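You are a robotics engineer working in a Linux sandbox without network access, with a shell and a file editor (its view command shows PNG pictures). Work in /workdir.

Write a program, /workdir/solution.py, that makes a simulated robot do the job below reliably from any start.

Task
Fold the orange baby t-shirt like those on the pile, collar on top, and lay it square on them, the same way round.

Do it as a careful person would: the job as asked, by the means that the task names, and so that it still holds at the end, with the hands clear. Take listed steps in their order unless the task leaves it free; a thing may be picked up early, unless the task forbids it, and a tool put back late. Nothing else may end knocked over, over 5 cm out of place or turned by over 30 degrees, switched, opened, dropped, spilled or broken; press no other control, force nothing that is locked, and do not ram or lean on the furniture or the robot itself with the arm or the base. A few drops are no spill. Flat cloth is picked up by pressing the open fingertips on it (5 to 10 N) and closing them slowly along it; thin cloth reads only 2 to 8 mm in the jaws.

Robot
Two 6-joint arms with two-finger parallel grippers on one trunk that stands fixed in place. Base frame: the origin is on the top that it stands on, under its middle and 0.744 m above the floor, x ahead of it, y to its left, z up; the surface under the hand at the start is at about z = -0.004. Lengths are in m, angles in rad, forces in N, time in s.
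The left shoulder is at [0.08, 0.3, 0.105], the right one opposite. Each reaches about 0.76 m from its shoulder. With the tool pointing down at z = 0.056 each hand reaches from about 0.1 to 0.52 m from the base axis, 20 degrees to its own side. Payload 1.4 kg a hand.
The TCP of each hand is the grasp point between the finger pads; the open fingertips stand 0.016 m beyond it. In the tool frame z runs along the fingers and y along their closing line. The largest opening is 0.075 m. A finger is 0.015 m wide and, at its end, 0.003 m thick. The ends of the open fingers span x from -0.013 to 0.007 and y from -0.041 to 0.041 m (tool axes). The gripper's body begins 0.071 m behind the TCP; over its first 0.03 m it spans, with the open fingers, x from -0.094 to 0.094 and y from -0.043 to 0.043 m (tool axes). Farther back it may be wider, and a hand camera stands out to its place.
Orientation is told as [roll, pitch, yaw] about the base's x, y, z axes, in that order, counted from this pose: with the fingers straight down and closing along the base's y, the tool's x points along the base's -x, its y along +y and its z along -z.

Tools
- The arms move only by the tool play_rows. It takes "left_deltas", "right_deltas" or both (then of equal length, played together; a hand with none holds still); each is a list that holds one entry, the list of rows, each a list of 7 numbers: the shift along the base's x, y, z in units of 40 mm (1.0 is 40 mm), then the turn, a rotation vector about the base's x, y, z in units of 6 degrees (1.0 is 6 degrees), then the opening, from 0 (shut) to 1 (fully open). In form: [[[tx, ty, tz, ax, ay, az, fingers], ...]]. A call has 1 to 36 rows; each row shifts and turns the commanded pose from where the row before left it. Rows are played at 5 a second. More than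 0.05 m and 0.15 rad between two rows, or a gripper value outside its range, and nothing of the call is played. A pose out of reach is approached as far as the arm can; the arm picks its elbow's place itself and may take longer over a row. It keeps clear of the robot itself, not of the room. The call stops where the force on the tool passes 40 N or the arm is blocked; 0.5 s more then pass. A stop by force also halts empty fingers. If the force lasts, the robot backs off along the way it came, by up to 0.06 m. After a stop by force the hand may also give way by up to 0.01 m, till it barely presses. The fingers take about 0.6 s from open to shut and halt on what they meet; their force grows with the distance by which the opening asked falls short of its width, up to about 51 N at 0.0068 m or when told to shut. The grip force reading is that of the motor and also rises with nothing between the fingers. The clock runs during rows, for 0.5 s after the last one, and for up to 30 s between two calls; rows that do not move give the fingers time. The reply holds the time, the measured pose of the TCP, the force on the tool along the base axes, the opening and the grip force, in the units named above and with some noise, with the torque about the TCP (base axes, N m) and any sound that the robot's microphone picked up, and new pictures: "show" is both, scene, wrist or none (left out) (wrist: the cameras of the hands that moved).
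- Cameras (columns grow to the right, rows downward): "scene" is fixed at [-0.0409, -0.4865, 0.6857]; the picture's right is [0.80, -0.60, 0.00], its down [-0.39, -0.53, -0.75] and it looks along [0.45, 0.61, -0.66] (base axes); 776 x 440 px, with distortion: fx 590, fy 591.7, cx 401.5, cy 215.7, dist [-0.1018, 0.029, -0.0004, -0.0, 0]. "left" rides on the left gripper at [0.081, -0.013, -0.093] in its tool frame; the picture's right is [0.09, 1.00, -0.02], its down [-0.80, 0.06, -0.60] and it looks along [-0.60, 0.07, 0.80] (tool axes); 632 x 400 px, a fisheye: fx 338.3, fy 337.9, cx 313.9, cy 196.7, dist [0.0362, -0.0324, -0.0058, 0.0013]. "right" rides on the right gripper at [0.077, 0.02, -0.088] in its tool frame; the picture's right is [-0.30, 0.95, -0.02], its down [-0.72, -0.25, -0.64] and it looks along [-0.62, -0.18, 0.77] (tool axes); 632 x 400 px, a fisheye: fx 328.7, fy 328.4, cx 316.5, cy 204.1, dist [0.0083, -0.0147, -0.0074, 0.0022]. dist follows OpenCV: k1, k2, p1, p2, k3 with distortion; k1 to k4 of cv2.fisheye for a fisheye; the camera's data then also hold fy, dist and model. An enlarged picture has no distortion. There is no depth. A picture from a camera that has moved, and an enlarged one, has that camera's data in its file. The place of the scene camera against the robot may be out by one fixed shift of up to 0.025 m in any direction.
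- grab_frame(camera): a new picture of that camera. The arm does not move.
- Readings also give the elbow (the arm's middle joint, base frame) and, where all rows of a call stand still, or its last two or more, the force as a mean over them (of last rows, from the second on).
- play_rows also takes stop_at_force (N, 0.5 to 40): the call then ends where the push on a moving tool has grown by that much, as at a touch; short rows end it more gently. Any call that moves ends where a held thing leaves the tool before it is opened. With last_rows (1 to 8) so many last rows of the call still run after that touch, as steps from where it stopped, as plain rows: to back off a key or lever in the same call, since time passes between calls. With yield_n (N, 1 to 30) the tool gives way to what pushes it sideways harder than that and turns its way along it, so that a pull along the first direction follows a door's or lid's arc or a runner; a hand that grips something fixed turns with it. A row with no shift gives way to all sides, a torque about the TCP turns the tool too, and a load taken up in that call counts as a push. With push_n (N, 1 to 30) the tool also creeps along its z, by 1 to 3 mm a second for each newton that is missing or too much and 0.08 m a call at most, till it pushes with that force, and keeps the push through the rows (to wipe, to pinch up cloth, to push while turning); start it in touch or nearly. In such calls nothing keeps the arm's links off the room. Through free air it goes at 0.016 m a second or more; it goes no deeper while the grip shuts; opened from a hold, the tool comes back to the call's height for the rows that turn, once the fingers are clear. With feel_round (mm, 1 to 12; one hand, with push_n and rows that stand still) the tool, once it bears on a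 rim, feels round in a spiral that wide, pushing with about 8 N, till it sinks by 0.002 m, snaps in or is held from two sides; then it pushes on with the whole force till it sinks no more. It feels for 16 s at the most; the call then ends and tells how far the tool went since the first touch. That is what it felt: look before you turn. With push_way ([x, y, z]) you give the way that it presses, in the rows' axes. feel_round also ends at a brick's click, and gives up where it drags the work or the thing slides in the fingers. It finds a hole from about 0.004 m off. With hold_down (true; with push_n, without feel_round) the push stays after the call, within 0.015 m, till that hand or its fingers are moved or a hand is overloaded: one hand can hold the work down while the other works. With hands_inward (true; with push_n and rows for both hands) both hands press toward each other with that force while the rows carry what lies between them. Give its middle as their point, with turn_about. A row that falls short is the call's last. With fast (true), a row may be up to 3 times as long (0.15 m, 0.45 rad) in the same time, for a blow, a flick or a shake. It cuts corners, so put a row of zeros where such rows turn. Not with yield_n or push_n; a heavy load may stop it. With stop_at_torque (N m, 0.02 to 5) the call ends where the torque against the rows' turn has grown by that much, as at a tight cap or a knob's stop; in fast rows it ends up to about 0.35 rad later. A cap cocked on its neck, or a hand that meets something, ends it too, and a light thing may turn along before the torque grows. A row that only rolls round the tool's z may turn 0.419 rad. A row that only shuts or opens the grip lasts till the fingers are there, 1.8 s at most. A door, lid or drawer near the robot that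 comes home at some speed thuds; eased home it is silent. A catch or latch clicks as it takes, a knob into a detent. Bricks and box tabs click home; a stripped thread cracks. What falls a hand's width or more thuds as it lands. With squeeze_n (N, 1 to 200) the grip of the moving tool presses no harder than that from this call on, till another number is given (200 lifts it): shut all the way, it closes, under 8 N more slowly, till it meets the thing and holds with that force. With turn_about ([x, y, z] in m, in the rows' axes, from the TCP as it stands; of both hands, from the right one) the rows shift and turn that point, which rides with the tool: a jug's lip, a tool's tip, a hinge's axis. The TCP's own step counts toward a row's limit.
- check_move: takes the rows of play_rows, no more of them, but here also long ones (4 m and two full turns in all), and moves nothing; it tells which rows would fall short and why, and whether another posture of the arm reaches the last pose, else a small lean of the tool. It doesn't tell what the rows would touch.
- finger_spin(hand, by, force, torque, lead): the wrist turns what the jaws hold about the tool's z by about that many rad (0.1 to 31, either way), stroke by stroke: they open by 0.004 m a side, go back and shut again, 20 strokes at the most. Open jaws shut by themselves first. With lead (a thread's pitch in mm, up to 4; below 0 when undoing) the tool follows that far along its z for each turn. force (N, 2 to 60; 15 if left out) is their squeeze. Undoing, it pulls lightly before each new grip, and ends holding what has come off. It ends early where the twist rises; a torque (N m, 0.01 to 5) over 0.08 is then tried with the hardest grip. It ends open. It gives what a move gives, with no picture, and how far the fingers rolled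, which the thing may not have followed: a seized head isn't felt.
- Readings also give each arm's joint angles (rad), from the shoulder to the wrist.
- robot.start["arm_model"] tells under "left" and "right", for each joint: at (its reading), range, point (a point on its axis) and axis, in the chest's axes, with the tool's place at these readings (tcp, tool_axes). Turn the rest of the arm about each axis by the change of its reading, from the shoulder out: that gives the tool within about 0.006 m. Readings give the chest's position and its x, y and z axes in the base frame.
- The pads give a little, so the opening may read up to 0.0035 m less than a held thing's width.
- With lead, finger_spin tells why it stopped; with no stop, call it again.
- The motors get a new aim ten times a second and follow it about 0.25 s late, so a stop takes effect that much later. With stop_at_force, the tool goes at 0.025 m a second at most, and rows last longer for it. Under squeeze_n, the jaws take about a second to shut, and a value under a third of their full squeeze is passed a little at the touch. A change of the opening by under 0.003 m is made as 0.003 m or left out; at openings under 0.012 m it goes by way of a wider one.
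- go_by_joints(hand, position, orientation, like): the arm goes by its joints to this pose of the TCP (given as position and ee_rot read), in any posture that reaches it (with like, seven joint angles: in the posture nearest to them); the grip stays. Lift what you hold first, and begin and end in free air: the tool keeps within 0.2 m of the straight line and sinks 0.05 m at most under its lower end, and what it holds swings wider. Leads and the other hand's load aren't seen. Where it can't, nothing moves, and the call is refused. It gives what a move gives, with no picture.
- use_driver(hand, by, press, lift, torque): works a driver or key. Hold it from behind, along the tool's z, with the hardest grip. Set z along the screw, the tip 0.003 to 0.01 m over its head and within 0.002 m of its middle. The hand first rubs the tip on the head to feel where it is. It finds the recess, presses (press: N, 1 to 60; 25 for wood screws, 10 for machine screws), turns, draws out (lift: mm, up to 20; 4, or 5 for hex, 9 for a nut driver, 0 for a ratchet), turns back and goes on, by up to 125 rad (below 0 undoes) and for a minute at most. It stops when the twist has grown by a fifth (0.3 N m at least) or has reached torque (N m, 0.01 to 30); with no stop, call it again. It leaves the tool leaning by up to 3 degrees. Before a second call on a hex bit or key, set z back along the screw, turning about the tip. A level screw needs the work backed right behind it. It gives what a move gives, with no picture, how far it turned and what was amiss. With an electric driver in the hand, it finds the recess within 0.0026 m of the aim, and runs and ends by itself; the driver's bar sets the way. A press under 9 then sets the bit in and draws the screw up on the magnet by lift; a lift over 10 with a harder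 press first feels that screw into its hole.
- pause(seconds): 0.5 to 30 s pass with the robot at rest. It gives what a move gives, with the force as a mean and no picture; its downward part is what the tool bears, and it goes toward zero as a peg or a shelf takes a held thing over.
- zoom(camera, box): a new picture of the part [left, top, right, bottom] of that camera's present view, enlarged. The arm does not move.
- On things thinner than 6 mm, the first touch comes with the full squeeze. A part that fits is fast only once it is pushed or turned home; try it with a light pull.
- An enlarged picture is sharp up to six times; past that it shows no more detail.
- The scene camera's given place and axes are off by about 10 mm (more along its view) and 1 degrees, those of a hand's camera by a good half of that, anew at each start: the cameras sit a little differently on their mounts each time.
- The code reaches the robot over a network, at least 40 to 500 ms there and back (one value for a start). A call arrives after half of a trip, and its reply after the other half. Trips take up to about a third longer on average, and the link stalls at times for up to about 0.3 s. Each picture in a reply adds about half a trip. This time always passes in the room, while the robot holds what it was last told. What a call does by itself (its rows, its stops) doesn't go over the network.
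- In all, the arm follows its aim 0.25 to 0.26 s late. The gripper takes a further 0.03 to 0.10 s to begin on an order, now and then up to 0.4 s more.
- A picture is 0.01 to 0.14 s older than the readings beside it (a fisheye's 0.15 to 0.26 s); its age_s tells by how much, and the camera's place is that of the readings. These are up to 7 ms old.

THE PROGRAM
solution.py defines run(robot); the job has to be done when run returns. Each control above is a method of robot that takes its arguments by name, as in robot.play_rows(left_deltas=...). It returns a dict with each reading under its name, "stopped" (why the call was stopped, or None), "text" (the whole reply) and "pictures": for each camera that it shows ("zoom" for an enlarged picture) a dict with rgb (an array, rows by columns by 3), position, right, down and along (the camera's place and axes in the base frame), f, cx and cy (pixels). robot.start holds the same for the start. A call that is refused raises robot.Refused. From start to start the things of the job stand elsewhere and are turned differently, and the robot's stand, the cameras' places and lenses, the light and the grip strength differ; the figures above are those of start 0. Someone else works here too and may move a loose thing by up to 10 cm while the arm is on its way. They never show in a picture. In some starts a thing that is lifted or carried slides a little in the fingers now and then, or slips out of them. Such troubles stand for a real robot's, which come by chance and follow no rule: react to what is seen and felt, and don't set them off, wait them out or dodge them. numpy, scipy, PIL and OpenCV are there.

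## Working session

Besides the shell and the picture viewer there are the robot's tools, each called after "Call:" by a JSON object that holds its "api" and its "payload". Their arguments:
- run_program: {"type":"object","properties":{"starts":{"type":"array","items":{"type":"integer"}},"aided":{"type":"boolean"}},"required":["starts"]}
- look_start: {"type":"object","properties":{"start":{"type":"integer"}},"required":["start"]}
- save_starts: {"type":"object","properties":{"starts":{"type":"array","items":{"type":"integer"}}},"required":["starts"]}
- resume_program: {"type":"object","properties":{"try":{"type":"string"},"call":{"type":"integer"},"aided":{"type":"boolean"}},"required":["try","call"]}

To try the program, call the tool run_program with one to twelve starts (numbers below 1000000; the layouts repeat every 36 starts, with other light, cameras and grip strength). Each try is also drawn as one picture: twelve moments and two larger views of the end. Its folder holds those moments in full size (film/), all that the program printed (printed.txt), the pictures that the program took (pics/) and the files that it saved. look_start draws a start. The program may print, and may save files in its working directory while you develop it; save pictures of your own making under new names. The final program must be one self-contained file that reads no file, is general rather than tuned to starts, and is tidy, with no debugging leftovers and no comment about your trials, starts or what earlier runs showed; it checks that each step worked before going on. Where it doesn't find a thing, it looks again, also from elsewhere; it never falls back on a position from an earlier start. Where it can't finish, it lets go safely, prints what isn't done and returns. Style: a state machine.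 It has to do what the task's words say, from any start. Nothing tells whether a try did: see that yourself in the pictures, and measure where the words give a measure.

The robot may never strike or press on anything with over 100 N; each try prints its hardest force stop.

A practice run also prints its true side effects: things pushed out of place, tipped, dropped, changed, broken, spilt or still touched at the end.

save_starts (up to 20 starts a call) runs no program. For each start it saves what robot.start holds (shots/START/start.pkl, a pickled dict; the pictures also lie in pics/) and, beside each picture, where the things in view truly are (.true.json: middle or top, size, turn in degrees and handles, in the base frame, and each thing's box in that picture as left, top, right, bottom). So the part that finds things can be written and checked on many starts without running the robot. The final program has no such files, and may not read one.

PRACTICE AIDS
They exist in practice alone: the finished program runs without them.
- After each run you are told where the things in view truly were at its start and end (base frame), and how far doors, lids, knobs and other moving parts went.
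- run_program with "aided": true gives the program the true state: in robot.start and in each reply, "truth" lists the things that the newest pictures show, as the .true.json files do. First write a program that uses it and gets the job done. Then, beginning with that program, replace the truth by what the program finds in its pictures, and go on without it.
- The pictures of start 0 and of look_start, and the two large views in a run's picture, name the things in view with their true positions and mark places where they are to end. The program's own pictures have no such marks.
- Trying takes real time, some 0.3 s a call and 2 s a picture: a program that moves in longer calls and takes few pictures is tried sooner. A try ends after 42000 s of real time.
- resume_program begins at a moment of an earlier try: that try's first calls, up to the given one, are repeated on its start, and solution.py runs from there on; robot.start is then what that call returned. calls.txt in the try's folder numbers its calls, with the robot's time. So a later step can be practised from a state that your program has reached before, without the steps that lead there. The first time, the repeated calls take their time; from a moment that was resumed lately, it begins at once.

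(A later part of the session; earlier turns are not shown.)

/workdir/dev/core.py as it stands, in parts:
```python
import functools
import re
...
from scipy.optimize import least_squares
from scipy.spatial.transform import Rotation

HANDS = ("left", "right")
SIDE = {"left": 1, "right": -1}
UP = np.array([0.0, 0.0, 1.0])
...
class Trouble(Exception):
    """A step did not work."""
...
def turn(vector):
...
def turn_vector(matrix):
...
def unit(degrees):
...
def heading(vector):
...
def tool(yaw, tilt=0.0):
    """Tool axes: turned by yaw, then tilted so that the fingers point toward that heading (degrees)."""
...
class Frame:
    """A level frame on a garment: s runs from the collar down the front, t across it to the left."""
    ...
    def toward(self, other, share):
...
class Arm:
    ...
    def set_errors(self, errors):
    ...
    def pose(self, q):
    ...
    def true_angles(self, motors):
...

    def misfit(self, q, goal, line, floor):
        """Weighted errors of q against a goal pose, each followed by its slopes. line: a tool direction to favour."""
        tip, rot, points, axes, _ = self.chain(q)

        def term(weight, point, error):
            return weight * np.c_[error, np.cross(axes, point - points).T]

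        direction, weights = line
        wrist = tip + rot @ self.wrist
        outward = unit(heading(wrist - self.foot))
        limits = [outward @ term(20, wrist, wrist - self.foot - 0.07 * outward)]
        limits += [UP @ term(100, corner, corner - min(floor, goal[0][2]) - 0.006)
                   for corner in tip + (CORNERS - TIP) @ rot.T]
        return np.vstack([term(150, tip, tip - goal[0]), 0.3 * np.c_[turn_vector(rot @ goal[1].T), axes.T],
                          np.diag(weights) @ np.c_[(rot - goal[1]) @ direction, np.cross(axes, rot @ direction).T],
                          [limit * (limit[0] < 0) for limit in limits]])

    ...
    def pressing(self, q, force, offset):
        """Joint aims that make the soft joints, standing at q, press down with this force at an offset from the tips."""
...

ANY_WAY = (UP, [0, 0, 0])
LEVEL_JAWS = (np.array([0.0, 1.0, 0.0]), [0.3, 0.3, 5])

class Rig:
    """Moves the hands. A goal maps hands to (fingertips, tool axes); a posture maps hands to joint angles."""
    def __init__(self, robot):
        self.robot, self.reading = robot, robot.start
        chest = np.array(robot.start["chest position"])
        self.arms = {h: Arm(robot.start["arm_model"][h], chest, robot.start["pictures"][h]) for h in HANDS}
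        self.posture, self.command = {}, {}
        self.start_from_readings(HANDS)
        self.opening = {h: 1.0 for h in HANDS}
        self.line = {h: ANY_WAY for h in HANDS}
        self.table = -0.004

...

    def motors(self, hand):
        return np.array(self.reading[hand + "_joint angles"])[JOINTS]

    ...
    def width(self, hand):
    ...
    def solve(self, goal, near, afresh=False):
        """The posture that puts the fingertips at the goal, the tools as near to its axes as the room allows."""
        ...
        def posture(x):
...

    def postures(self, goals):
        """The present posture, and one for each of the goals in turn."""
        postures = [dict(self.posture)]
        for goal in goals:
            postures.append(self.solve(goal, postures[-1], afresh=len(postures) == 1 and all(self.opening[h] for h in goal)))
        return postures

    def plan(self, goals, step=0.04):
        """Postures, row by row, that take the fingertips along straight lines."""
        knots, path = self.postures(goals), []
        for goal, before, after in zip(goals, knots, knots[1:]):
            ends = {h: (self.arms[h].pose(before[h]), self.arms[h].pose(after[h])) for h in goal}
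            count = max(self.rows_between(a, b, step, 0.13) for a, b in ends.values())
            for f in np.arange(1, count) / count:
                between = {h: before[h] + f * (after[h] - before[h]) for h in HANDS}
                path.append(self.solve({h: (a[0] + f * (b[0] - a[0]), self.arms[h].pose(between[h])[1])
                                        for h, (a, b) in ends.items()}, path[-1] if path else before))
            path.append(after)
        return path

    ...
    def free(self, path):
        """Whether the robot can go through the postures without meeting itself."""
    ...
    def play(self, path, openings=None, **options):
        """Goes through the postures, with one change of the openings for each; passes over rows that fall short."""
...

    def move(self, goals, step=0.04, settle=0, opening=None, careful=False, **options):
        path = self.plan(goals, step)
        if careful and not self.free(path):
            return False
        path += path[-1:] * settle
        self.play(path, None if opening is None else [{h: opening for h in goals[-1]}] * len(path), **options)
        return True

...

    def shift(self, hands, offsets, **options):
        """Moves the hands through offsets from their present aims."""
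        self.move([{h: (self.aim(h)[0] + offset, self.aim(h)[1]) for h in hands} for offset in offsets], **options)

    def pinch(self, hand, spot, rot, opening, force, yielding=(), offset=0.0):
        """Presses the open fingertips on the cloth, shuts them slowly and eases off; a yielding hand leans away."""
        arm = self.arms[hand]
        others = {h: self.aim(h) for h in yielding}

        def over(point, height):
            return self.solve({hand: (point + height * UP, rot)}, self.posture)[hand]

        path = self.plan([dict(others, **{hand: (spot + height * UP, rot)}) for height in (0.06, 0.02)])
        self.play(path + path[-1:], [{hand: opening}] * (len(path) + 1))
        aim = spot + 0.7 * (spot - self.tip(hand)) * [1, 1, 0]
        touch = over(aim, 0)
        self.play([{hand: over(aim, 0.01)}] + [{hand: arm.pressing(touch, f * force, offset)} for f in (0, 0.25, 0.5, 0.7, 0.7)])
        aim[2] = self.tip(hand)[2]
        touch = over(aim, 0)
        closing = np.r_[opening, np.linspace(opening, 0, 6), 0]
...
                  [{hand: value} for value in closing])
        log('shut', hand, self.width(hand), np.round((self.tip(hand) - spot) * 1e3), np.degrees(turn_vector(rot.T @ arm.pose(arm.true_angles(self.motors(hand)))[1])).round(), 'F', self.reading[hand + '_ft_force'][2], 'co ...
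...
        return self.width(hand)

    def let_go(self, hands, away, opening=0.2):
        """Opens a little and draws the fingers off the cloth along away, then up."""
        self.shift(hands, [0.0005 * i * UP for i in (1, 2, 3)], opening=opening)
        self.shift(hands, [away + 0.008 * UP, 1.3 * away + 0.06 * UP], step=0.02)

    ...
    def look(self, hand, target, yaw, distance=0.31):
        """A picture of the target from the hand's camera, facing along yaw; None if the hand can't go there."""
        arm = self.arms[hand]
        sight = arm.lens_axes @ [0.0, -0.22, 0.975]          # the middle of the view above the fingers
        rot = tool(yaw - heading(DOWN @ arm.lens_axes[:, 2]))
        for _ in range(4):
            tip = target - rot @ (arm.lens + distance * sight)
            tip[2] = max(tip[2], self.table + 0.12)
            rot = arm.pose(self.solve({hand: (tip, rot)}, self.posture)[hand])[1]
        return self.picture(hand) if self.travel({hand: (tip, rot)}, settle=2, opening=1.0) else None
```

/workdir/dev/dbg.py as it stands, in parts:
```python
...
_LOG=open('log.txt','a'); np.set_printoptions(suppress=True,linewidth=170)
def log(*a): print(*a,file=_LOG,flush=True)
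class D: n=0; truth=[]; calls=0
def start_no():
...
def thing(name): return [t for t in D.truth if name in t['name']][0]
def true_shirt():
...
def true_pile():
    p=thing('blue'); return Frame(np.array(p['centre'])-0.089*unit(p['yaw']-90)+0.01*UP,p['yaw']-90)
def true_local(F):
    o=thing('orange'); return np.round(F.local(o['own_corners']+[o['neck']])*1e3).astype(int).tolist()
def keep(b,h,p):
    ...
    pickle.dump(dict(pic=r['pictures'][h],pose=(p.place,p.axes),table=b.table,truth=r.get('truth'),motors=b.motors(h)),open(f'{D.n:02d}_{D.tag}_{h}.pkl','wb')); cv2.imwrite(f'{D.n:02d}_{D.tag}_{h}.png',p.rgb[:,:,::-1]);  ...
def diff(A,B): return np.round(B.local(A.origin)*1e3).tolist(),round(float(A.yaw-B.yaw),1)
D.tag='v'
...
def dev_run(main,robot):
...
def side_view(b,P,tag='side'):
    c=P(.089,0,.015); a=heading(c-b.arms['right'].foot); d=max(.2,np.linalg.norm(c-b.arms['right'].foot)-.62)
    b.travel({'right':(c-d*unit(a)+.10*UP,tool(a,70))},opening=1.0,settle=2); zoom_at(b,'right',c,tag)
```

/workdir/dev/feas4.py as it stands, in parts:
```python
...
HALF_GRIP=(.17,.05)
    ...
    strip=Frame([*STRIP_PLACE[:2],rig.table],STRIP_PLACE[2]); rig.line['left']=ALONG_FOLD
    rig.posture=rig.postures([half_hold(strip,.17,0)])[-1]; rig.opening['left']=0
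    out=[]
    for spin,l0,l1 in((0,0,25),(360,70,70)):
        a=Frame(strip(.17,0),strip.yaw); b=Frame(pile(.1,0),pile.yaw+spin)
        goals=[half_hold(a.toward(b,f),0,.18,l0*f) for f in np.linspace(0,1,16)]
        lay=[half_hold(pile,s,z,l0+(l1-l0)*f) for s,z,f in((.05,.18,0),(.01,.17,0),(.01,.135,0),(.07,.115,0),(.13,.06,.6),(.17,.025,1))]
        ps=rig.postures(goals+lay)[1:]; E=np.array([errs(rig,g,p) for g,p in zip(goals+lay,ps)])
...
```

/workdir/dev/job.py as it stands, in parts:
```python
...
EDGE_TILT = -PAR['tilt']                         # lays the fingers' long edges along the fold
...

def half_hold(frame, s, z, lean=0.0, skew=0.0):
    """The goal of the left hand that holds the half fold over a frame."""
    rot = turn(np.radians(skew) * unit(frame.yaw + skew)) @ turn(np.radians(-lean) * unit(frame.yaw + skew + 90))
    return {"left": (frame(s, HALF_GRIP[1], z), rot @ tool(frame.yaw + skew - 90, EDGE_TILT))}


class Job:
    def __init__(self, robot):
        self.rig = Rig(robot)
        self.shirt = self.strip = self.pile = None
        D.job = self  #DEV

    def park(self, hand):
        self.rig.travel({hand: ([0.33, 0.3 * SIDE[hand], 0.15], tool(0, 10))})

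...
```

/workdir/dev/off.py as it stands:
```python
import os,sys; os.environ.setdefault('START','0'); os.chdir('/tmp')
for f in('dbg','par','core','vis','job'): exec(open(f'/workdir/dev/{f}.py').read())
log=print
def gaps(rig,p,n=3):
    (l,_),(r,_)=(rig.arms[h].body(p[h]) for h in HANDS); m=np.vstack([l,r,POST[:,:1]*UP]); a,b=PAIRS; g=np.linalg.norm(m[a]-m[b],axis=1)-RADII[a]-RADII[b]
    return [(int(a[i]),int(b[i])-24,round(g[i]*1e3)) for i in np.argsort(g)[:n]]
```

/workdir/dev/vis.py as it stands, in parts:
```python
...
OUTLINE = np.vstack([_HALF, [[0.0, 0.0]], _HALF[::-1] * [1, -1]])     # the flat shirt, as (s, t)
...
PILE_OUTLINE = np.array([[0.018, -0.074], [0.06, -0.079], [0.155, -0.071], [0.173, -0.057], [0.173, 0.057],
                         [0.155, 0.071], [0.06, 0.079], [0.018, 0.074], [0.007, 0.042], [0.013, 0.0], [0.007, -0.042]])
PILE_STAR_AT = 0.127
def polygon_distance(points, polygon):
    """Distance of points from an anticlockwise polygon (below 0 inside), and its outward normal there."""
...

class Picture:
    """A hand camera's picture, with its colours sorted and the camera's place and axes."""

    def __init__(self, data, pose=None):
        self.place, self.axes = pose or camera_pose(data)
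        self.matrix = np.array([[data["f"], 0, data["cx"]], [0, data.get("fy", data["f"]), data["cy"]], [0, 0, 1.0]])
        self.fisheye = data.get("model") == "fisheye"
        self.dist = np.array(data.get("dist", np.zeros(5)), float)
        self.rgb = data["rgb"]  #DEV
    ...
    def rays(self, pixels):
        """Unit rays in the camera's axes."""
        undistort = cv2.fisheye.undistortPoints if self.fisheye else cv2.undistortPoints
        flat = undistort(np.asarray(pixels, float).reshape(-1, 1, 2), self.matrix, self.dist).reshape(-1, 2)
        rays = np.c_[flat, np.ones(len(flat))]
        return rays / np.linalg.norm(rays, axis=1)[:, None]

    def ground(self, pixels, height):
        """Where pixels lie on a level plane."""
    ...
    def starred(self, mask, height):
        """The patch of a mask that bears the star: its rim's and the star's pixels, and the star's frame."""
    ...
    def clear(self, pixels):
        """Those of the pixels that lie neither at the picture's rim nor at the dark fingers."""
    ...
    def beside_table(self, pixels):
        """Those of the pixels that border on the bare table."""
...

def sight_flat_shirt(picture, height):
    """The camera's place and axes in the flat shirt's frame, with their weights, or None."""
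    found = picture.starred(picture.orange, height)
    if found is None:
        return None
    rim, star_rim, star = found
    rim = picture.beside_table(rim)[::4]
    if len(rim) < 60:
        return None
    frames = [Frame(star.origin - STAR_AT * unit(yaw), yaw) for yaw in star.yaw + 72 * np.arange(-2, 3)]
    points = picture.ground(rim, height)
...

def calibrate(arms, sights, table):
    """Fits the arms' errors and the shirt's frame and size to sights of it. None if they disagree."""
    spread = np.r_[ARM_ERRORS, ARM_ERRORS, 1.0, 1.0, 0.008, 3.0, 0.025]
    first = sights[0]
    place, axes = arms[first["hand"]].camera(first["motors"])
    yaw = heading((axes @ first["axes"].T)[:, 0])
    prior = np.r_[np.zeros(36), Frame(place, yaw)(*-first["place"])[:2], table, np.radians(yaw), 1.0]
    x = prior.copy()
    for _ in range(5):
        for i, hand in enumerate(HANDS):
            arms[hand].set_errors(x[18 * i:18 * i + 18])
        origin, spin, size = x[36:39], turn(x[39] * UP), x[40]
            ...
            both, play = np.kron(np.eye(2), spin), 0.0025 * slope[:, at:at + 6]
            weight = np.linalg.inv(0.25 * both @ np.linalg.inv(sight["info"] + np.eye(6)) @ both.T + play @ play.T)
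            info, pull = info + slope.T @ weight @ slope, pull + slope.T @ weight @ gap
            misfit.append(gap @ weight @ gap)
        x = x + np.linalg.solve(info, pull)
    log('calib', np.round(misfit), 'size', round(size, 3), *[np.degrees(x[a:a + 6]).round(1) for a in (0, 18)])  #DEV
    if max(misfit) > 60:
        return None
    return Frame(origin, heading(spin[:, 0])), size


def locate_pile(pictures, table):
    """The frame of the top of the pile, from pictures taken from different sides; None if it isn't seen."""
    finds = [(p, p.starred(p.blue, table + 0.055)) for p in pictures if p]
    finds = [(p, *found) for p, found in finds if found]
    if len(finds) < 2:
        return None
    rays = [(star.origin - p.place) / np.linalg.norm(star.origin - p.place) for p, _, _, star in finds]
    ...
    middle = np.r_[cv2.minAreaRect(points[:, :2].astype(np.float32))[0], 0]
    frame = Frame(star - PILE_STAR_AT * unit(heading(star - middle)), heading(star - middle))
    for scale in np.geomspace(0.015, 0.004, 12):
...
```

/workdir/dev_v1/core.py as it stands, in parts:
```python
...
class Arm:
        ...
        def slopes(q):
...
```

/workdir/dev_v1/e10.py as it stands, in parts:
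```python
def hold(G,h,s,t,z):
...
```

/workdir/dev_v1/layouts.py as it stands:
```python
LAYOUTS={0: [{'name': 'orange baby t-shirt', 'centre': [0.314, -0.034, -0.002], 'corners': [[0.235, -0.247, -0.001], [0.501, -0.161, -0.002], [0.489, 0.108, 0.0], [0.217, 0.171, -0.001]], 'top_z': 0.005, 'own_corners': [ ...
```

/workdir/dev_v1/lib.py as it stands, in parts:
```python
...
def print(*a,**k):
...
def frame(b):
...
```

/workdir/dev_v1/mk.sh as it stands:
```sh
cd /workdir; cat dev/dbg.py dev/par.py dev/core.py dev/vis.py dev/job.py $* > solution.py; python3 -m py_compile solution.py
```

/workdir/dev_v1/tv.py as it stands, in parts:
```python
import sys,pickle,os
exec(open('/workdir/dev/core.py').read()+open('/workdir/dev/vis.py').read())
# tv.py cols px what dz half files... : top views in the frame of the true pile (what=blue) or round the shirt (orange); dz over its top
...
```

```bash
cd /workdir; python3 - <<'E'
s=open('dev/job.py').read()
old=s[s.index("def half_hold"):s.index("class Job")]
new='''def half_hold(frame, s, z, lean=0.0):
    """The goal of the left hand that holds the half fold over a frame, leaning away from the collar."""
    return {"left": (frame(s, HALF_GRIP[1], z), turn(np.radians(lean) * frame.v) @ tool(frame.yaw - 90, EDGE_TILT))}


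'''
open('dev/job.py','w').write(s.replace(old,new))
E
sed -i 's/((0,0,25),(360,70,70))/((0,0,25),(360,70,70),(0,-60,-20))/' dev/feas4.py; python3 dev/feas4.py
```

```text
0 c0,5,-56..-27 2/-2/-40 0/-0/-13 0/-0/8 || c1,40,-57..87 3/-3/-35 1/-1/-12 0/-1/9 || c0,4,-63..-33 0/-0/-60 0/-0/-60 0/-0/-20
1 c0,5,-32..17 -5/6/28 -1/3/28 -0/-0/25 || c0,45,-56..87 -0/-36/87 -0/-40/87 -1/-45/87 || c0,0,-68..-19 0/0/-68 0/-0/-60 0/0/-21
3 c0,10,-32..24 -9/8/36 -4/5/35 -0/1/31 || c1,45,-55..87 -0/-29/87 -1/-35/87 -0/-42/87 || c0,3,-69..-20 3/13/-62 0/0/-66 1/2/-39
5 c2,32,-54..-32 28/-7/-39 0/-0/-18 0/-0/16 || c36,37,-66..87 14/-32/-60 1/-1/-16 0/-1/16 || c2,33,-60..-32 28/-6/-39 0/-0/-60 0/-0/-20
7 c1,40,-62..-33 34/-19/-41 6/-7/-46 0/-0/-2 || c21,38,-82..87 35/-77/-82 3/-71/-86 1/-1/-1 || c1,41,-68..-33 34/-19/-42 5/-7/-53 0/-0/-20
10 c0,17,-31..26 -20/16/42 -13/18/30 -8/13/28 || c0,38,-55..87 -0/-13/87 -0/-19/87 -0/-27/87 || c0,0,-72..-16 0/0/-72 0/0/-67 1/1/-58
11 c0,31,-32..57 -25/25/63 -23/15/66 -14/1/74 || c1,42,-55..87 -0/-0/81 -0/-0/86 -0/-10/87 || c0,0,-86..-16 -0/0/-86 -0/0/-82 0/1/-74
15 c0,9,-33..7 -8/8/19 -1/2/24 -0/-0/25 || c1,46,-56..87 4/-38/89 -1/-45/87 -0/-51/87 || c0,8,-69..6 -7/9/18 -2/8/-10 0/-0/-20
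16 c0,18,-33..27 -16/9/43 -8/6/39 -1/1/36 || c1,45,-56..87 -0/-20/87 -0/-31/87 1/-41/88 || c0,2,-77..-19 2/31/-65 1/12/-73 1/3/-54
18 c0,28,-33..62 -19/18/69 -15/4/73 -1/1/71 || c1,46,-56..87 -0/-0/83 -0/-6/87 -0/-23/87 || c0,4,-87..-20 -1/18/-87 -0/7/-87 10/-4/-83
19 c0,19,-32..36 -19/11/49 -13/12/39 -7/7/40 || c1,43,-55..87 -0/-15/87 -0/-21/87 -1/-29/87 || c0,0,-75..-16 0/0/-75 0/0/-69 1/1/-57
20 c1,34,-57..-31 28/-12/-40 0/-0/-22 0/-0/11 || c1,36,-55..87 28/-12/-39 2/-2/-20 0/-1/12 || c1,34,-61..-31 28/-11/-41 -0/0/-60 -0/-0/-20
21 c1,20,-43..-21 16/-2/-34 0/-0/-7 0/-0/22 || c1,40,-56..92 16/-2/-33 0/-1/-7 0/-1/22 || c1,20,-60..-33 16/-1/-35 0/-0/-60 0/-0/-20
22 c1,18,-36..-21 18/3/-29 0/-0/-8 0/0/25 || c2,44,-69..87 8/-15/-53 0/-1/-7 0/-1/29 || c1,19,-60..-29 18/4/-29 -0/1/-45 0/-0/-20
24 c0,1,-77..7 -0/1/-77 0/1/-74 1/1/-68 || c0,44,-58..87 -0/-0/85 -0/-2/87 -0/-11/87 || c0,0,-78..-15 -0/0/-78 0/0/-74 0/1/-68
26 c0,9,-33..17 -8/8/29 -2/3/31 -0/-0/25 || c1,45,-56..87 -0/-33/87 -0/-40/87 -1/-46/87 || c0,1,-62..-23 1/18/-55 0/2/-65 0/1/-25
28 c0,1,-42..-32 1/-1/-31 0/-0/-20 0/-1/-8 || c5,39,-57..87 -15/-110/78 -25/-97/71 -18/-89/76 || c0,0,-60..-33 -0/0/-60 -0/0/-60 -0/0/-20
31 c0,28,-33..60 -23/6/66 -18/8/55 -9/5/51 || c1,45,-56..87 -0/-7/87 -0/-15/87 -0/-25/87 || c0,1,-80..-18 -0/0/-80 0/0/-75 0/1/-64
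33 c0,6,-32..17 -6/8/28 -3/5/26 -0/0/28 || c0,45,-56..87 -1/-33/87 -0/-37/87 -1/-42/87 || c0,0,-64..-18 0/0/-64 0/-0/-60 0/1/-28
34 c1,12,-55..-30 6/-5/-47 0/-0/-15 0/-0/8 || c1,39,-57..87 7/-6/-42 1/-1/-14 0/-1/8 || c1,12,-60..-33 5/-5/-53 -0/0/-60 -0/0/-20
```

```bash
cd /workdir; python3 - <<'E'
s=open('dev/job.py').read()
old=s[s.index("def half_hold"):s.index("class Job")]
new='''def half_hold(side, frame, s, z, lean=0.0):
    """The goal of the left hand that holds the half fold over a frame, pointing to one side and leaning forward."""
    rot = turn(np.radians(lean) * frame.v) @ tool(frame.yaw - 90 * side, EDGE_TILT)
    return {"left": (frame(s, side * HALF_GRIP[1], z), rot)}


'''
open('dev/job.py','w').write(s.replace(old,new))
s=open('dev/feas4.py').read()
s=s.replace("    rig.posture=rig.postures([half_hold(strip,.17,0)])[-1]; rig.opening['left']=0\n","")
s=s.replace("for spin,l0,l1 in((0,0,25),(360,70,70),(0,-60,-20)):","for side,l0,l1 in((1,0,25),(-1,0,25),(1,-60,-20)):\n        spin=0; rig.opening['left']=1; rig.posture=rig.postures([half_hold(side,strip,.17,0)])[-1]; rig.opening['left']=0")
s=s.replace("half_hold(a.","half_hold(side,a.").replace("half_hold(pile","half_hold(side,pile")
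open('dev/feas4.py','w').write(s)
E
python3 dev/feas4.py
```

```text
0 c0,5,-56..-27 2/-2/-40 0/-0/-13 0/-0/8 || c0,0,-0..25 0/0/14 -0/0/0 0/0/-16
1 c0,5,-32..17 -5/6/28 -1/3/28 -0/-0/25 || c1,21,-0..64 19/20/49 6/9/49 1/1/16 || c0,0,-68..-19 0/0/-68 0/-0/-60 0/0/-21
3 c0,10,-32..24 -9/8/36 -4/5/35 -0/1/31 || c1,38,-0..63 31/22/39 13/15/46 1/1/16 || c0,3,-69..-20 3/13/-62 0/0/-66 1/2/-39
5 c2,32,-54..-32 28/-7/-39 0/-0/-18 0/-0/16 || c1,26,-0..51 21/5/37 0/0/12 0/0/-18 || c2,33,-60..-32 28/-6/-39 0/-0/-60 0/-0/-20
7 c1,40,-62..-33 34/-19/-41 6/-7/-46 0/-0/-2 || c0,0,-0..1 0/-0/-0 0/-0/-0 0/-0/-25
10 c0,17,-31..26 -20/16/42 -13/18/30 -8/13/28 || c0,16,-0..73 18/27/56 11/20/59 5/8/50 || c0,0,-72..-16 0/0/-72 0/0/-67 1/1/-58
11 c0,31,-32..57 -25/25/63 -23/15/66 -14/1/74 || c1,55,-37..57 42/-19/-27 41/12/18 17/12/31 || c0,0,-86..-16 -0/0/-86 -0/0/-82 0/1/-74
15 c0,9,-33..7 -8/8/19 -1/2/24 -0/-0/25 || c2,66,-0..58 58/15/23 32/17/35 1/1/4 || c0,8,-69..6 -7/9/18 -2/8/-10 0/-0/-20
16 c0,18,-33..27 -16/9/43 -8/6/39 -1/1/36 || c1,66,0..57 56/5/7 40/15/26 2/1/12 || c0,2,-77..-19 2/31/-65 1/12/-73 1/3/-54
18 c0,28,-33..62 -19/18/69 -15/4/73 -1/1/71 || c1,60,-34..53 43/-19/-28 44/-1/-2 10/4/18 || c0,4,-87..-20 -1/18/-87 -0/7/-87 10/-4/-83
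19 c0,19,-32..36 -19/11/49 -13/12/39 -7/7/40 || c0,24,0..68 24/27/49 14/19/52 4/5/39 || c0,0,-75..-16 0/0/-75 0/0/-69 1/1/-57
20 c1,34,-57..-31 28/-12/-40 0/-0/-22 0/-0/11 || c0,2,0..39 1/0/24 0/0/0 0/0/-23
21 c1,20,-43..-21 16/-2/-34 0/-0/-7 0/-0/22 || c2,42,-0..51 38/9/40 1/1/30 0/0/-13 || c1,20,-60..-33 16/-1/-35 0/-0/-60 0/-0/-20
22 c1,18,-36..-21 18/3/-29 0/-0/-8 0/0/25 || c2,47,0..75 35/36/71 23/9/37 0/0/-12 || c1,19,-60..-29 18/4/-29 -0/1/-45 0/-0/-20
24 c0,1,-77..7 -0/1/-77 0/1/-74 1/1/-68 || c0,13,-0..84 21/44/67 16/37/69 11/24/63 || c0,0,-78..-15 -0/0/-78 0/0/-74 0/1/-68
26 c0,9,-33..17 -8/8/29 -2/3/31 -0/-0/25 || c1,52,-0..61 44/19/31 19/17/43 1/1/10 || c0,1,-62..-23 1/18/-55 0/2/-65 0/1/-25
28 c0,1,-42..-32 1/-1/-31 0/-0/-20 0/-1/-8 || c0,0,0..7 -0/-0/0 -0/-0/0 -0/0/-12
31 c0,28,-33..60 -23/6/66 -18/8/55 -9/5/51 || c1,42,0..65 39/23/34 24/23/45 7/7/38 || c0,1,-80..-18 -0/0/-80 0/0/-75 0/1/-64
33 c0,6,-32..17 -6/8/28 -3/5/26 -0/0/28 || c0,12,-0..65 11/17/54 5/7/52 1/2/25 || c0,0,-64..-18 0/0/-64 0/-0/-60 0/1/-28
34 c1,12,-55..-30 6/-5/-47 0/-0/-15 0/-0/8 || c0,0,0..26 0/0/14 0/-0/0 0/0/-17
```

```bash
cd /workdir
python3 - <<'E'
s=open('dev/core.py').read()
s=s.replace('''    def misfit(self, q, goal, line, floor):
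        """Weighted errors of q against a goal pose, each followed by its slopes. line: a tool direction to favour."""''','''    def misfit(self, q, goal, hold, floor):
        """Weighted errors of q against a goal pose, each followed by its slopes."""''')
s=s.replace('''        direction, weights = line
        wrist = tip + rot @ self.wrist
''','''        offset, direction, weights = hold
        point, wrist = tip + rot @ offset, tip + rot @ self.wrist
''')
s=s.replace('''        return np.vstack([term(150, tip, tip - goal[0]), 0.3 * np.c_[turn_vector(rot @ goal[1].T), axes.T],
''','''        return np.vstack([term(150, point, point - goal[0] - goal[1] @ offset),
                          0.3 * np.c_[turn_vector(rot @ goal[1].T), axes.T],
''')
s=s.replace('''ANY_WAY = (UP, [0, 0, 0])
LEVEL_JAWS = (np.array([0.0, 1.0, 0.0]), [0.3, 0.3, 5])''','''# What counts where a pose can't be met: a point from the fingertips, a tool direction, and that one's weights.
ANY_WAY = (np.zeros(3), UP, [0, 0, 0])
LEVEL_JAWS = (np.zeros(3), np.array([0.0, 1.0, 0.0]), [0.3, 0.3, 5])''')
s=s.replace("self.line","self.hold")
old=s[s.index("    def pinch("):s.index("    def let_go(")]
new='''    def pinch(self, hand, spot, rot, opening, force, offset=0.0):
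        """From just over the spot: presses the open fingers on the cloth, shuts them slowly and eases off."""
        arm = self.arms[hand]

        def over(point, height):
            return self.solve({hand: (point + height * UP, rot)}, self.posture)[hand]

        self.move([{hand: (spot + 0.02 * UP, rot)}], settle=1, opening=opening)
        aim = spot + 0.7 * (spot - self.tip(hand)) * [1, 1, 0]
        self.play([{hand: over(aim, height)} for height in np.linspace(0.016, -0.008, 7)]
                  + [{hand: arm.pressing(over(aim, -0.004), share * force, offset)} for share in (0.25, 0.4, 0.6, 0.6)])
        aim[2] = self.tip(hand)[2]
        touch = over(aim, 0)
        closing = np.r_[opening, np.linspace(opening, 0, 6), 0]
        self.play([{hand: arm.pressing(touch, force + 0.2 * (i % 2), offset)} for i in range(len(closing))],
                  [{hand: value} for value in closing])
        log('shut', hand[0], round(self.width(hand) * 1e3, 1), ints((self.tip(hand) - spot) * 1e3), ints(np.degrees(turn_vector(rot.T @ arm.pose(arm.true_angles(self.motors(hand)))[1]))), 'F', round(self.reading[hand + '_ft_force'][2]))  #DEV
        errors = arm.errors.copy()
        errors[[11, 17]] -= np.clip(self.tip(hand)[2] - self.table, -0.012, 0.012)      # the tips are on the table
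        self.play([{hand: arm.pressing(touch, force / 2, offset)}, {hand: over(aim, 0.008)}])
        self.set_errors(hand, errors)
        return self.width(hand)

'''
s=s.replace(old,new)
s=s.replace('''    def motors(self, hand):''','''    def set_errors(self, hand, errors):
        self.posture[hand] = self.posture[hand] + errors[:6] - self.arms[hand].errors[:6]
        self.arms[hand].set_errors(errors)

    def motors(self, hand):''')
s=s.replace("def postures(self, goals):","def postures(self, goals, afresh=False):").replace("afresh=len(postures) == 1 and all(self.opening[h] for h in goal)","afresh and len(postures) == 1")
s=s.replace("def plan(self, goals, step=0.04):","def plan(self, goals, step=0.04, afresh=False):").replace("knots, path = self.postures(goals), []","knots, path = self.postures(goals, afresh), []")
old=s[s.index("    def move("):s.index("    def shift(")]
new='''    def move(self, goals, step=0.04, settle=0, opening=None, **options):
        path = self.plan(goals, step)
        path += path[-1:] * settle
        self.play(path, None if opening is None else [{h: opening for h in goals[-1]}] * len(path), **options)

    def travel(self, goal, opening=None):
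        """Goes through free air, in any posture, if the way is clear."""
        path = self.plan([{h: (np.array(tip, float), rot) for h, (tip, rot) in goal.items()}], afresh=True)
        if not self.free(path):
            return False
        self.play(path + 2 * path[-1:], [opening or {}] * (len(path) + 2))
        return True

'''
s=s.replace(old,new)
s=s.replace("self.travel({hand: (tip, rot)}, settle=2, opening=1.0)","self.travel({hand: (tip, rot)}, {hand: 1.0})")
open('dev/core.py','w').write(s)

s=open('dev/vis.py').read()
s=s.replace('''def calibrate(arms, sights, table):
    """Fits the arms' errors and the shirt's frame and size to sights of it. None if they disagree."""
''','''def calibrate(arms, sights, table):
    """Fits the shirt's frame and the arms' errors to sights of the shirt. None if they disagree."""
    arms = copy.deepcopy(arms)
''')
s=s.replace("return Frame(origin, heading(spin[:, 0])), size","return Frame(origin - 0.002 * UP, heading(spin[:, 0])), {h: arms[h].errors for h in HANDS}")
old=s[s.index("    frame = Frame(star - PILE_STAR_AT"):]
new='''    yaw = heading(star - middle)
    frame, fit = align(points, PILE_OUTLINE, Frame(star - PILE_STAR_AT * unit(yaw), yaw))
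    log('pile fit', fit.round(2), 'h', round(star[2] - table, 4))  #DEV
    return frame if fit > 0.7 and 0.03 < star[2] - table < 0.09 else None


def measure_strip(picture, frame):
    """The frame on the middle line of the shirt with its sides folded under, and its length and width; or None."""
    points = Frame(frame(0, 0, 0.006), frame.yaw).local(picture.outline(picture.orange, frame.origin[2] + 0.006))
    edges = [points[(abs(points[:, 0] - 0.19) < 0.12) & (side * points[:, 1] > 0.03)] for side in (1, -1)]
    if min(map(len, edges)) < 25:
        return None
    left, right = (np.array(theilslopes(edge[:, 1], edge[:, 0] - 0.17)[:2]) for edge in edges)
    slope, offset = (left + right) / 2
    middle = Frame([0.17, offset, 0], np.degrees(slope))
    s, t, _ = middle.local(points).T
    ends = [s[(abs(t) < 0.03) & (side * s > 0)] for side in (-1, 1)]
    if min(map(len, ends)) < 3:
        return None
    neck, hem = map(np.median, ends)
    log('strip', ints([(hem - neck) * 1e3, *np.polyval(left - right, [-.11, 0, .15]) * 1e3]), end=' ')  #DEV
    return Frame(frame(*middle(neck, 0)), frame.yaw + middle.yaw), hem - neck, left[1] - right[1]
'''
s=s.replace(old,new)
s=s.replace('''class Picture:''','''def align(points, outline, frame):
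    """Shifts and turns a frame till its outline meets the points; also tells the share of them that it meets."""
    for scale in np.geomspace(0.015, 0.003, 14):
        local = frame.local(points)
        gap, normal = polygon_distance(local, outline)
        slope = np.c_[normal, local[:, 0] * normal[:, 1] - local[:, 1] * normal[:, 0]]
        weighted = slope.T / (1 + (gap / scale) ** 2)
        step = np.linalg.solve(weighted @ slope + np.diag([1, 1, 0.02]), weighted @ gap)
        frame = Frame(frame(*step[:2]), frame.yaw + np.degrees(step[2]))
    return frame, np.sum(abs(gap) < 0.008) / max(len(gap), 40)


class Picture:''')
s=s.replace('''

def sight_flat_shirt(''','''
    def outline(self, mask, height):
        """Points along the rim of the mask's largest patch, where nothing hides it."""
        contours = cv2.findContours(mask, cv2.RETR_EXTERNAL, cv2.CHAIN_APPROX_NONE)[0]
        rims = [self.ground(self.beside_table(contour[:, 0])[::3], height) for contour in contours if len(contour) > 80]
        return np.vstack([np.zeros((0, 3))] + [rim[np.linalg.norm(rim - self.place, axis=1) < 0.5] for rim in rims])


def sight_flat_shirt(''').replace('"""Points along the rim of the mask\'s largest patch, where nothing hides it."""','"""Points nearby at which the mask borders on the bare table."""')
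s=s.replace('''        flat = undistort(np.asarray(pixels, float).reshape(-1, 1, 2), self.matrix, self.dist).reshape(-1, 2)
''','''        flat = undistort(np.vstack([pixels, [0.0, 0.0]])[:, None], self.matrix, self.dist)[:-1, 0]
''')
open('dev/vis.py','w').write(s)
s=open('dev/core.py').read()
s=s.replace("import functools","import copy\nimport functools").replace("from scipy.spatial.transform import Rotation\n","from scipy.spatial.transform import Rotation\nfrom scipy.stats import theilslopes\n")
open('dev/core.py','w').write(s)
s=open('dev/dbg.py').read()
s=s.replace("def log(*a): print(*a,file=_LOG,flush=True)","def log(*a,**k): print(*a,file=_LOG,flush=True,**k)\ndef ints(a): return str(np.round(a).astype(int).tolist()).replace(' ','')")
s=s.replace("return np.round(F.local(o['own_corners']+[o['neck']])*1e3).astype(int).tolist()","return ints(F.local(o['own_corners']+[o['neck']])[:,:n]*1e3)").replace("def true_local(F):","def true_local(F,n=3):")
s=s.replace("def diff(A,B): return np.round(B.local(A.origin)*1e3).tolist(),round(float(A.yaw-B.yaw),1)","def diff(A,B): return ints([*B.local(A.origin)*1e3,A.yaw-B.yaw])")
s=s.replace(",opening=1.0,settle=2); zoom_at",",{'right':1.}); zoom_at")
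open('dev/dbg.py','w').write(s)
E
cat > dev/job.py <<'E'


# ---------------------------------------------------------------- the job

SIDE_GRIP = {"left": (0.026, -PAR['g'][0]), "right": (PAR['sh'], -PAR['g'][1])}   # where the hands take the right side fold
SIDE_HOLD = {"left": (0.022, PAR['w'][0]), "right": (0.328, PAR['w'][1])}   # their s as they hold it, and the strip's half width there
STRIP_PLACE = (0.16, 0.075, -22)                 # where the strip is laid: x and y of its neck, and its heading
HALF_GRIP = (PAR['sm'], PAR['T'])                # where the left fingertips take the half fold
EDGE_TILT = -PAR['tilt']                         # lays the fingers' long edges along that fold
FOLD_LINE, _, FOLD_UP = tool(0, EDGE_TILT) * [[-1], [1], [1]]
SPOUT = 0.027                                    # how far held cloth stands out of the jaws before it hangs
ALONG_FOLD = (-HALF_GRIP[1] * FOLD_LINE - SPOUT * FOLD_UP, FOLD_LINE, [2, 2, 2])
PILE_HEIGHT = 0.055


def half_hold(side, frame, s, z, lean=0.0):
    """The goal of the left hand from which the half fold hangs at s and z, pointing to a side and leaning forward."""
    rot = turn(np.radians(lean) * frame.v) @ tool(frame.yaw - 90 * side, EDGE_TILT)
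    return {"left": (frame(s, 0, z - SPOUT) - rot @ ALONG_FOLD[0], rot)}


def fold_angles(side, frame, rot):
    """How far a held half fold slopes, is turned against the frame and leans forward, in degrees."""
    line, up = side * rot @ FOLD_LINE, rot @ FOLD_UP
    return np.degrees([np.arcsin(line[2]), np.arctan2(-line @ frame.u, line @ frame.v), np.arctan2(up @ frame.u, up[2])])


class Job:
    def __init__(self, robot):
        self.rig = Rig(robot)
        self.shirt = self.strip = self.pile = self.way = None
        D.job = self  #DEV

    def park(self, hand):
        self.rig.travel({hand: ([0.33, 0.3 * SIDE[hand], 0.15], tool(0, 10))})

    def survey(self):
        """Looks at the flat shirt from many sides, which also tells where the arms truly are."""
        rig, sights = self.rig, []
        star = np.array([0.26, 0.04, rig.table])
        for hand in HANDS[::-1]:
            views = [(-25, 0.33), (25, 0.25), (-50, 0.28), (-110, 0.25)]
            for yaw, distance in views:
                picture = rig.look(hand, star, yaw * SIDE[hand], distance)
                sight = picture and sight_flat_shirt(picture, rig.table)
                if sight and sight["fit"] > 0.8:
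                    sights.append(dict(sight, hand=hand, motors=rig.motors(hand)))
                    star = picture.starred(picture.orange, rig.table)[2].origin
                elif picture and len(views) < 7:
                    log('no sight', hand, yaw, sight and sight['fit'])  #DEV
                    views.append((yaw - 10, distance + 0.02))
                    middle = picture.middle(picture.orange, rig.table)
                    star = star if middle is None else middle - [0.04, 0, 0]
            if hand == "right":
                self.park(hand)
        enough = all(sum(sight["hand"] == h for sight in sights) > 1 for h in HANDS)
        found = enough and calibrate(rig.arms, sights, rig.table)
        if not found:
            self.park("left")
            return self.survey
        self.shirt, rig.table = found[0], found[0].origin[2]
        for hand in HANDS:
            rig.set_errors(hand, found[1][hand])
        if D.truth: log('shirt', diff(self.shirt, true_shirt()))  #DEV
        return self.find_pile

    def find_pile(self):
        rig = self.rig
        D.tag = 'pile'  #DEV
        top = rig.table + PILE_HEIGHT
        for x, y in ((0.30, 0.40), (0.2, 0.55), (0.48, 0.3)):
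            middle = np.array([x, y, top])
            pictures = []
            for side in (0, 60, -60, 20, -30):
                pictures.append(rig.look("left", middle, heading(middle - rig.arms["left"].foot) + side, 0.27))
                middle = pictures[-1].middle(pictures[-1].blue, top) if pictures[-1] else middle
                if middle is None:
                    break
                self.pile = locate_pile(pictures[1:], rig.table)
                if self.pile:
                    if D.truth: log('pile', diff(self.pile, true_pile()))  #DEV
                    return self.pinch_side
        raise Trouble("the pile was not found")

    def pinch_side(self):
        """Pinches the right fold line at the shoulder and at the hem, each after a last look from just above."""
        rig, shirt = self.rig, self.shirt
        D.tag = 'hover'  #DEV
        rig.travel({"left": ([0.25, 0.18, 0.14], tool(-10, 10)), "right": ([0.44, -0.34, 0.10], tool(0, 10))})
        holding = {}
        for hand, grip in SIDE_GRIP.items():
            rig.hold[hand] = LEVEL_JAWS
            if not rig.travel(dict(holding, **{hand: (shirt(*grip, 0.05), tool(shirt.yaw))}), {hand: 0.55}):
                raise Trouble("the shirt is out of reach")
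            points = rig.picture(hand).outline(rig.last.orange, rig.table + 0.002)
            seen, fit = align(points[np.linalg.norm(points - shirt(*grip), axis=1) < 0.2], OUTLINE, shirt)
            log('again', hand[0], round(fit, 2), ints((shirt.local(seen(*grip))[:2] - grip) * 1e3), round(seen.yaw - shirt.yaw), end=' ')  #DEV
            if fit > 0.6:
                shirt = seen
            rig.pinch(hand, shirt(*grip), tool(shirt.yaw), 0.55, 8)
            rig.hold[hand] = ANY_WAY
            holding[hand] = rig.aim(hand)
        return self.fold_sides

    def fold_sides(self):
        """Lifts the shirt, so that the right side hangs behind, and lays it down over its left side."""
        rig = self.rig
        lay = Frame([*STRIP_PLACE[:2], rig.table], STRIP_PLACE[2])
        rig.move([{h: (frame(s, t, z), tool(frame.yaw)) for h, (s, _) in SIDE_HOLD.items()} for frame, t, z in (
            (self.shirt.toward(lay, 0.5), -0.05, 0.11), (lay, 0, 0.25), (lay, -0.07, 0.315))], step=0.025, settle=2)
        ways = {h: ((-0.07, 0.21 + w), (w + 0.005, 2 * w - 0.005), (w - 0.04, 2 * w - 0.035), (0.04 - w, 0.04), (0.005 - w, 0.012))
                for h, (_, w) in SIDE_HOLD.items()}
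        rig.move([{h: (lay(s, *ways[h][i]), tool(lay.yaw)) for h, (s, _) in SIDE_HOLD.items()} for i in range(5)], step=0.02)
        rig.let_go(HANDS, -0.015 * lay.v)
        self.strip = lay
        return self.check_strip

    def check_strip(self):
        rig, lay = self.rig, self.strip
        D.tag = 'strip'  #DEV
        rig.travel({"right": (lay(0.3, -0.27, 0.14), tool(lay.yaw + 100, 60))})
        self.strip, length, width = measure_strip(rig.look("left", lay(0.17, 0), lay.yaw - 90), lay)
        log(D.truth and true_local(self.strip, 2))  #DEV
        return self.choose_way

    def way_to_pile(self, side, lean, ahead):
        """Goals that pinch the half fold, carry it over the pile and lay it down there."""
        strip, pile = Frame(self.strip(HALF_GRIP[0], 0), self.strip.yaw), Frame(self.pile(ahead, 0), self.pile.yaw)
        over = Frame(pile(0.1, 0) * [1, 1, 0] + strip.origin * UP, pile.yaw)
        top = pile.origin[2] - strip.origin[2] + 0.18
        carry = [half_hold(side, strip.toward(over, f), 0, z, lean * f)
                 for f, z in zip(np.r_[0, 0, np.linspace(0, 1, 6)], [0.05, 0.11, 0.19] + 5 * [top])]
        return carry + [half_hold(side, pile, s, z, lean + more) for s, z, more in PAR['lay']]

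    def choose_way(self):
        """Picks the hold and the lean with which the wrist keeps the fold most nearly level and square."""
        rig, costs = self.rig, {}
        rig.hold["left"] = ALONG_FOLD
        for side, lean in ((1, 0), (1, -60), (-1, 0), (-1, 30)):
            for ahead in (0, 0.012):
                goals = self.way_to_pile(side, lean, ahead)
                poses = [rig.arms["left"].pose(posture["left"]) for posture in rig.postures(goals, afresh=True)[-5:]]
                angles = np.array([fold_angles(side, self.pile, rot) for _, rot in poses])
                costs[side, lean, ahead] = (np.hypot(angles[:, 0], angles[:, 1]).mean() + 200 * ahead - 0.5 * side
                                            + PAR['back'] * np.maximum(-angles[-2:, 2], 0).mean() + 0.01 * abs(angles[:, 2]).mean())
                D.__dict__.get('A') or setattr(D, 'A', {0: 0}); D.A[side, lean, ahead] = ints(angles[[0, 1, 2, 4]])  #DEV
        for self.way in sorted(costs, key=costs.get):
            log('way', self.way, round(costs[self.way], 1), D.A[self.way])  #DEV
            if rig.free(rig.plan(self.way_to_pile(*self.way), afresh=True)):
                return self.pinch_half
        raise Trouble("the pile is out of reach")

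    def pinch_half(self):
        rig, strip, side = self.rig, self.strip, self.way[0]
        rig.travel(half_hold(side, strip, HALF_GRIP[0], 0.06), {"left": PAR['op']})
        rig.pinch("left", *half_hold(side, strip, HALF_GRIP[0], 0)["left"], PAR['op'], PAR['F'], -PAR['cop'] * side * strip.v)
        return self.carry

    def carry(self):
        rig, pile = self.rig, self.pile
        rig.move(self.way_to_pile(*self.way)[:-5], step=0.025, settle=2)
        D.tag = 'over'; rig.picture('left'); log('hang', D.truth and true_local(Frame(rig.tip('left') - HALF_GRIP[1] * self.way[0] * pile.v, pile.yaw)))  #DEV
        return self.lay

    def lay(self):
        rig, pile, (side, _, ahead) = self.rig, self.pile, self.way
        goals = self.way_to_pile(*self.way)[-5:]
        lean = fold_angles(side, pile, rig.arms["left"].pose(rig.postures(goals)[-1]["left"])[1])[2]
        s, z = (np.interp(lean, PAR['leans'], values) for values in (PAR['sf'], PAR['zf']))
        rig.move(goals[:-1] + [half_hold(side, pile, s + ahead, z, lean)], step=0.02)
        D.tag = 'laid'; rig.picture('left'); log('laid', D.truth and true_local(true_pile(), 2))  #DEV
        return self.release

    def release(self):
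        """Opens with the lower finger at rest, and sweeps the fold forward as the hand leaves."""
        rig, pile = self.rig, self.pile
        tip, rot = rig.aim("left")
        rise = 0.0375 * PAR['rel'] * rot[:, 1] * rot[2, 1]
        path = rig.postures([{"left": (tip + f * (rise + 0.002 * UP), rot)} for f in (0.25, 0.5, 0.75, 1)])[1:]
        rig.play(path, [{"left": f * PAR['rel']} for f in (0.3, 0.55, 0.8, 1)])
        rig.shift(["left"], [0.02 * pile.u + 0.008 * UP, 0.06 * pile.u + 0.014 * UP, 0.08 * pile.u + 0.07 * UP], step=0.015)
        rig.hold["left"] = ANY_WAY
        return self.check_stack

    def check_stack(self):
        rig, pile = self.rig, self.pile
        D.tag = 'end'  #DEV
        facing = heading(pile(0.089, 0) - rig.arms["left"].foot)
        for d in (60, -60):
            rig.look("left", pile(0.089, 0, 0.015), facing + d, 0.29)
        if D.truth: log('end', true_local(true_pile(), 2), 'top', round(thing('orange')['top_z'] - true_pile().origin[2], 3), 'mid', ints(true_pile().local(thing('orange')['centre']) * 1e3), 'blue', diff(true_pile(), D.pile0))  #DEV
        return None


def main(robot):
    state = Job(robot).survey
    while state:
        state = state()
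E
sed -i 's/            points = rig.picture(hand).outline(rig.last.orange, rig.table + 0.002)/            picture = rig.picture(hand)\n            points = picture.outline(picture.orange, rig.table + 0.002)/' dev/job.py
cat > dev/par.py <<'E'
PAR=dict(g=(.078,.068),sh=.324,w=(.075,.069),T=.05,tilt=36,op=.8,F=20,cop=.04,sm=.168,back=.08,rel=.5,
 lay=((.01,.16,0),(0,.135,0),(.06,.115,0),(.125,.065,15),(.16,.03,25)),leans=(-80,-40,0,40,80),sf=(.15,.16,.165,.15,.14),zf=(.085,.045,.022,.035,.065))
_V={}
for _v,_ks in _V.items():
    if start_no() in _ks: PAR.update(eval('dict(%s)'%_v)); log(_v)
def run(robot): dev_run(main,robot)
E
cat > dev/feas4.py <<'E'
exec(open('/workdir/dev/off.py').read()); exec(open('/workdir/dev/layouts.py').read())
class R:
    def check_move(**k): return dict(text='')
for k in map(int,sys.argv[1:]) if sys.argv[1:] else range(36):
    R.start=pickle.load(open(f'/workdir/shots/{k}/start.pkl','rb')); D.truth=LAYOUTS[k]; j=Job(R); j.pile=true_pile(); j.rig.table=true_shirt().origin[2]
    j.strip=Frame([*STRIP_PLACE[:2],j.rig.table],STRIP_PLACE[2]); print(k,end=' '); j.choose_way()
E
time python3 dev/feas4.py | sed 's/, /,/g; s/way//'; cat > /tmp/a.py <<'E'
exec(open('/workdir/dev/off.py').read()); import glob
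print(FOLD_LINE,FOLD_UP)
for f in sorted(glob.glob('/workdir/runs/037*/*strip_left.pkl')):
    d=pickle.load(open(f,'rb')); p=Picture(d['pic'],d['pose']); D.truth=d['truth']; r=measure_strip(p,Frame([.16,.075,d['table']],-22)); print(r and true_local(r[0],2))
E
python3 /tmp/a.py
```

```text
0  (-1,0,0) 1.0 [[1,1,-24],[0,1,-19],[0,0,-1],[0,0,15]]
1  (1,0,0) 3.8 [[6,7,21],[6,5,29],[2,2,29],[0,0,25]]
2  (1,0,0) -0.4 [[0,0,0],[0,0,0],[0,0,0],[0,0,3]]
3  (1,0,0) 6.9 [[11,10,28],[10,7,38],[5,4,36],[0,1,31]]
4  (1,0,0) -0.3 [[0,0,-11],[0,0,-5],[0,0,0],[0,0,6]]
5  (-1,0,0) 10.2 [[18,14,-27],[20,13,-22],[1,0,-17],[0,0,18]]
6  (1,0,0) -0.4 [[0,0,0],[0,0,0],[0,0,0],[0,0,21]]
7  (-1,0,0) 0.6 [[0,0,0],[0,0,0],[0,0,0],[0,0,25]]
8  (1,0,0) -0.4 [[0,0,0],[0,0,0],[0,0,0],[0,0,5]]
9  (1,0,0) -0.1 [[0,0,-20],[0,0,-14],[0,0,-4],[0,0,7]]
10  (1,-60,0) 5.5 [[0,0,-74],[0,0,-75],[0,0,-70],[0,0,-61]]
11  (1,-60,0) 8.1 [[0,2,-87],[0,4,-87],[0,0,-85],[0,0,-77]]
12  (1,0,0) -0.3 [[0,0,-13],[0,0,-8],[0,0,0],[0,0,25]]
13  (-1,0,0) 0.7 [[0,0,-12],[0,0,-6],[0,0,0],[0,0,14]]
14  (1,0,0) 2.4 [[5,5,13],[4,4,22],[1,1,14],[0,0,25]]
15  (1,0,0) 5.3 [[10,9,9],[10,8,17],[1,1,25],[0,0,25]]
16  (1,0,0) 11.1 [[20,14,30],[18,8,42],[8,5,40],[1,1,35]]
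17  (1,0,0) -0.3 [[0,0,0],[0,0,2],[0,0,0],[0,0,22]]
18  (1,0,0) 15.3 [[25,17,66],[19,18,70],[13,0,76],[1,1,69]]
19  (1,-60,0) 5.6 [[0,0,-77],[0,0,-78],[0,0,-73],[0,1,-62]]
20  (-1,0,0) 3.2 [[5,4,-30],[5,4,-26],[0,0,0],[0,0,22]]
21  (1,0,0) 7.3 [[-15,-11,-25],[-16,-10,-20],[0,0,-11],[0,0,21]]
22  (1,0,0) 5.3 [[-13,-4,-26],[-14,-2,-24],[-1,0,-14],[0,0,25]]
23  (1,0,0) -0.4 [[0,0,-3],[0,0,0],[0,0,0],[0,0,25]]
24  (1,-60,0) 6.2 [[0,0,-79],[0,0,-79],[0,0,-76],[0,0,-71]]
25  (1,0,0) -0.4 [[0,0,0],[0,0,0],[0,0,0],[0,0,19]]
26  (1,0,0) 5.6 [[10,9,20],[9,7,30],[2,2,32],[0,0,25]]
27  (1,0,0) -0.4 [[0,0,-6],[0,0,0],[0,0,0],[0,0,16]]
28  (-1,0,0) 0.6 [[0,0,0],[0,0,0],[0,0,0],[0,0,12]]
29  (1,0,0) 0.3 [[0,0,-13],[0,0,-8],[0,0,-7],[0,0,-5]]
30  (1,0,0) -0.4 [[0,0,-1],[0,0,0],[0,0,0],[0,0,16]]
31  (1,-60,0) 6.2 [[0,0,-83],[0,0,-84],[0,0,-78],[0,0,-68]]
32  (1,0,0) -0.1 [[0,-1,-21],[0,0,-15],[0,0,0],[0,0,15]]
33  (1,-60,0) 3.7 [[0,0,-68],[0,0,-69],[0,0,-60],[0,0,-39]]
34  (-1,0,0) 1.0 [[1,1,-25],[1,1,-19],[0,0,0],[0,0,17]]
35  (1,0,0) -0.3 [[0,0,-12],[0,0,-7],[0,0,0],[0,0,21]]
[0.80901699 0.         0.58778525] [ 0.58778525 -0.         -0.80901699]
strip [235,153,152,151] [[254,-22],[247,33],[3,-26],[-25,31],[-83,-9]]
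strip [336,161,160,159] [[328,-53],[321,20],[74,-35],[56,34],[-10,-17]]
strip [218,151,146,139] [[228,-34],[232,14],[-6,-44],[-38,18],[-103,2]]
strip [335,157,155,151] [[323,-37],[326,21],[76,-39],[52,43],[-12,-5]]
strip [325,167,159,149] [[340,-22],[342,42],[96,-17],[65,37],[7,12]]
strip [240,162,157,149] [[228,-34],[227,16],[-21,-33],[-39,26],[-105,-12]]
strip [329,145,145,144] [[333,-30],[335,27],[91,-37],[69,46],[0,-3]]
strip [236,141,143,145] [[238,-48],[233,15],[-5,-29],[-32,42],[-99,-6]]
strip [332,156,149,140] [[343,-31],[342,14],[100,-28],[72,53],[7,6]]
strip [332,155,148,140] [[333,-32],[336,13],[90,-28],[67,31],[4,-3]]
strip [331,143,142,141] [[336,-27],[343,19],[98,-26],[64,48],[4,4]]
real	0m50.066s
user	0m49.874s
sys	0m0.123s
```

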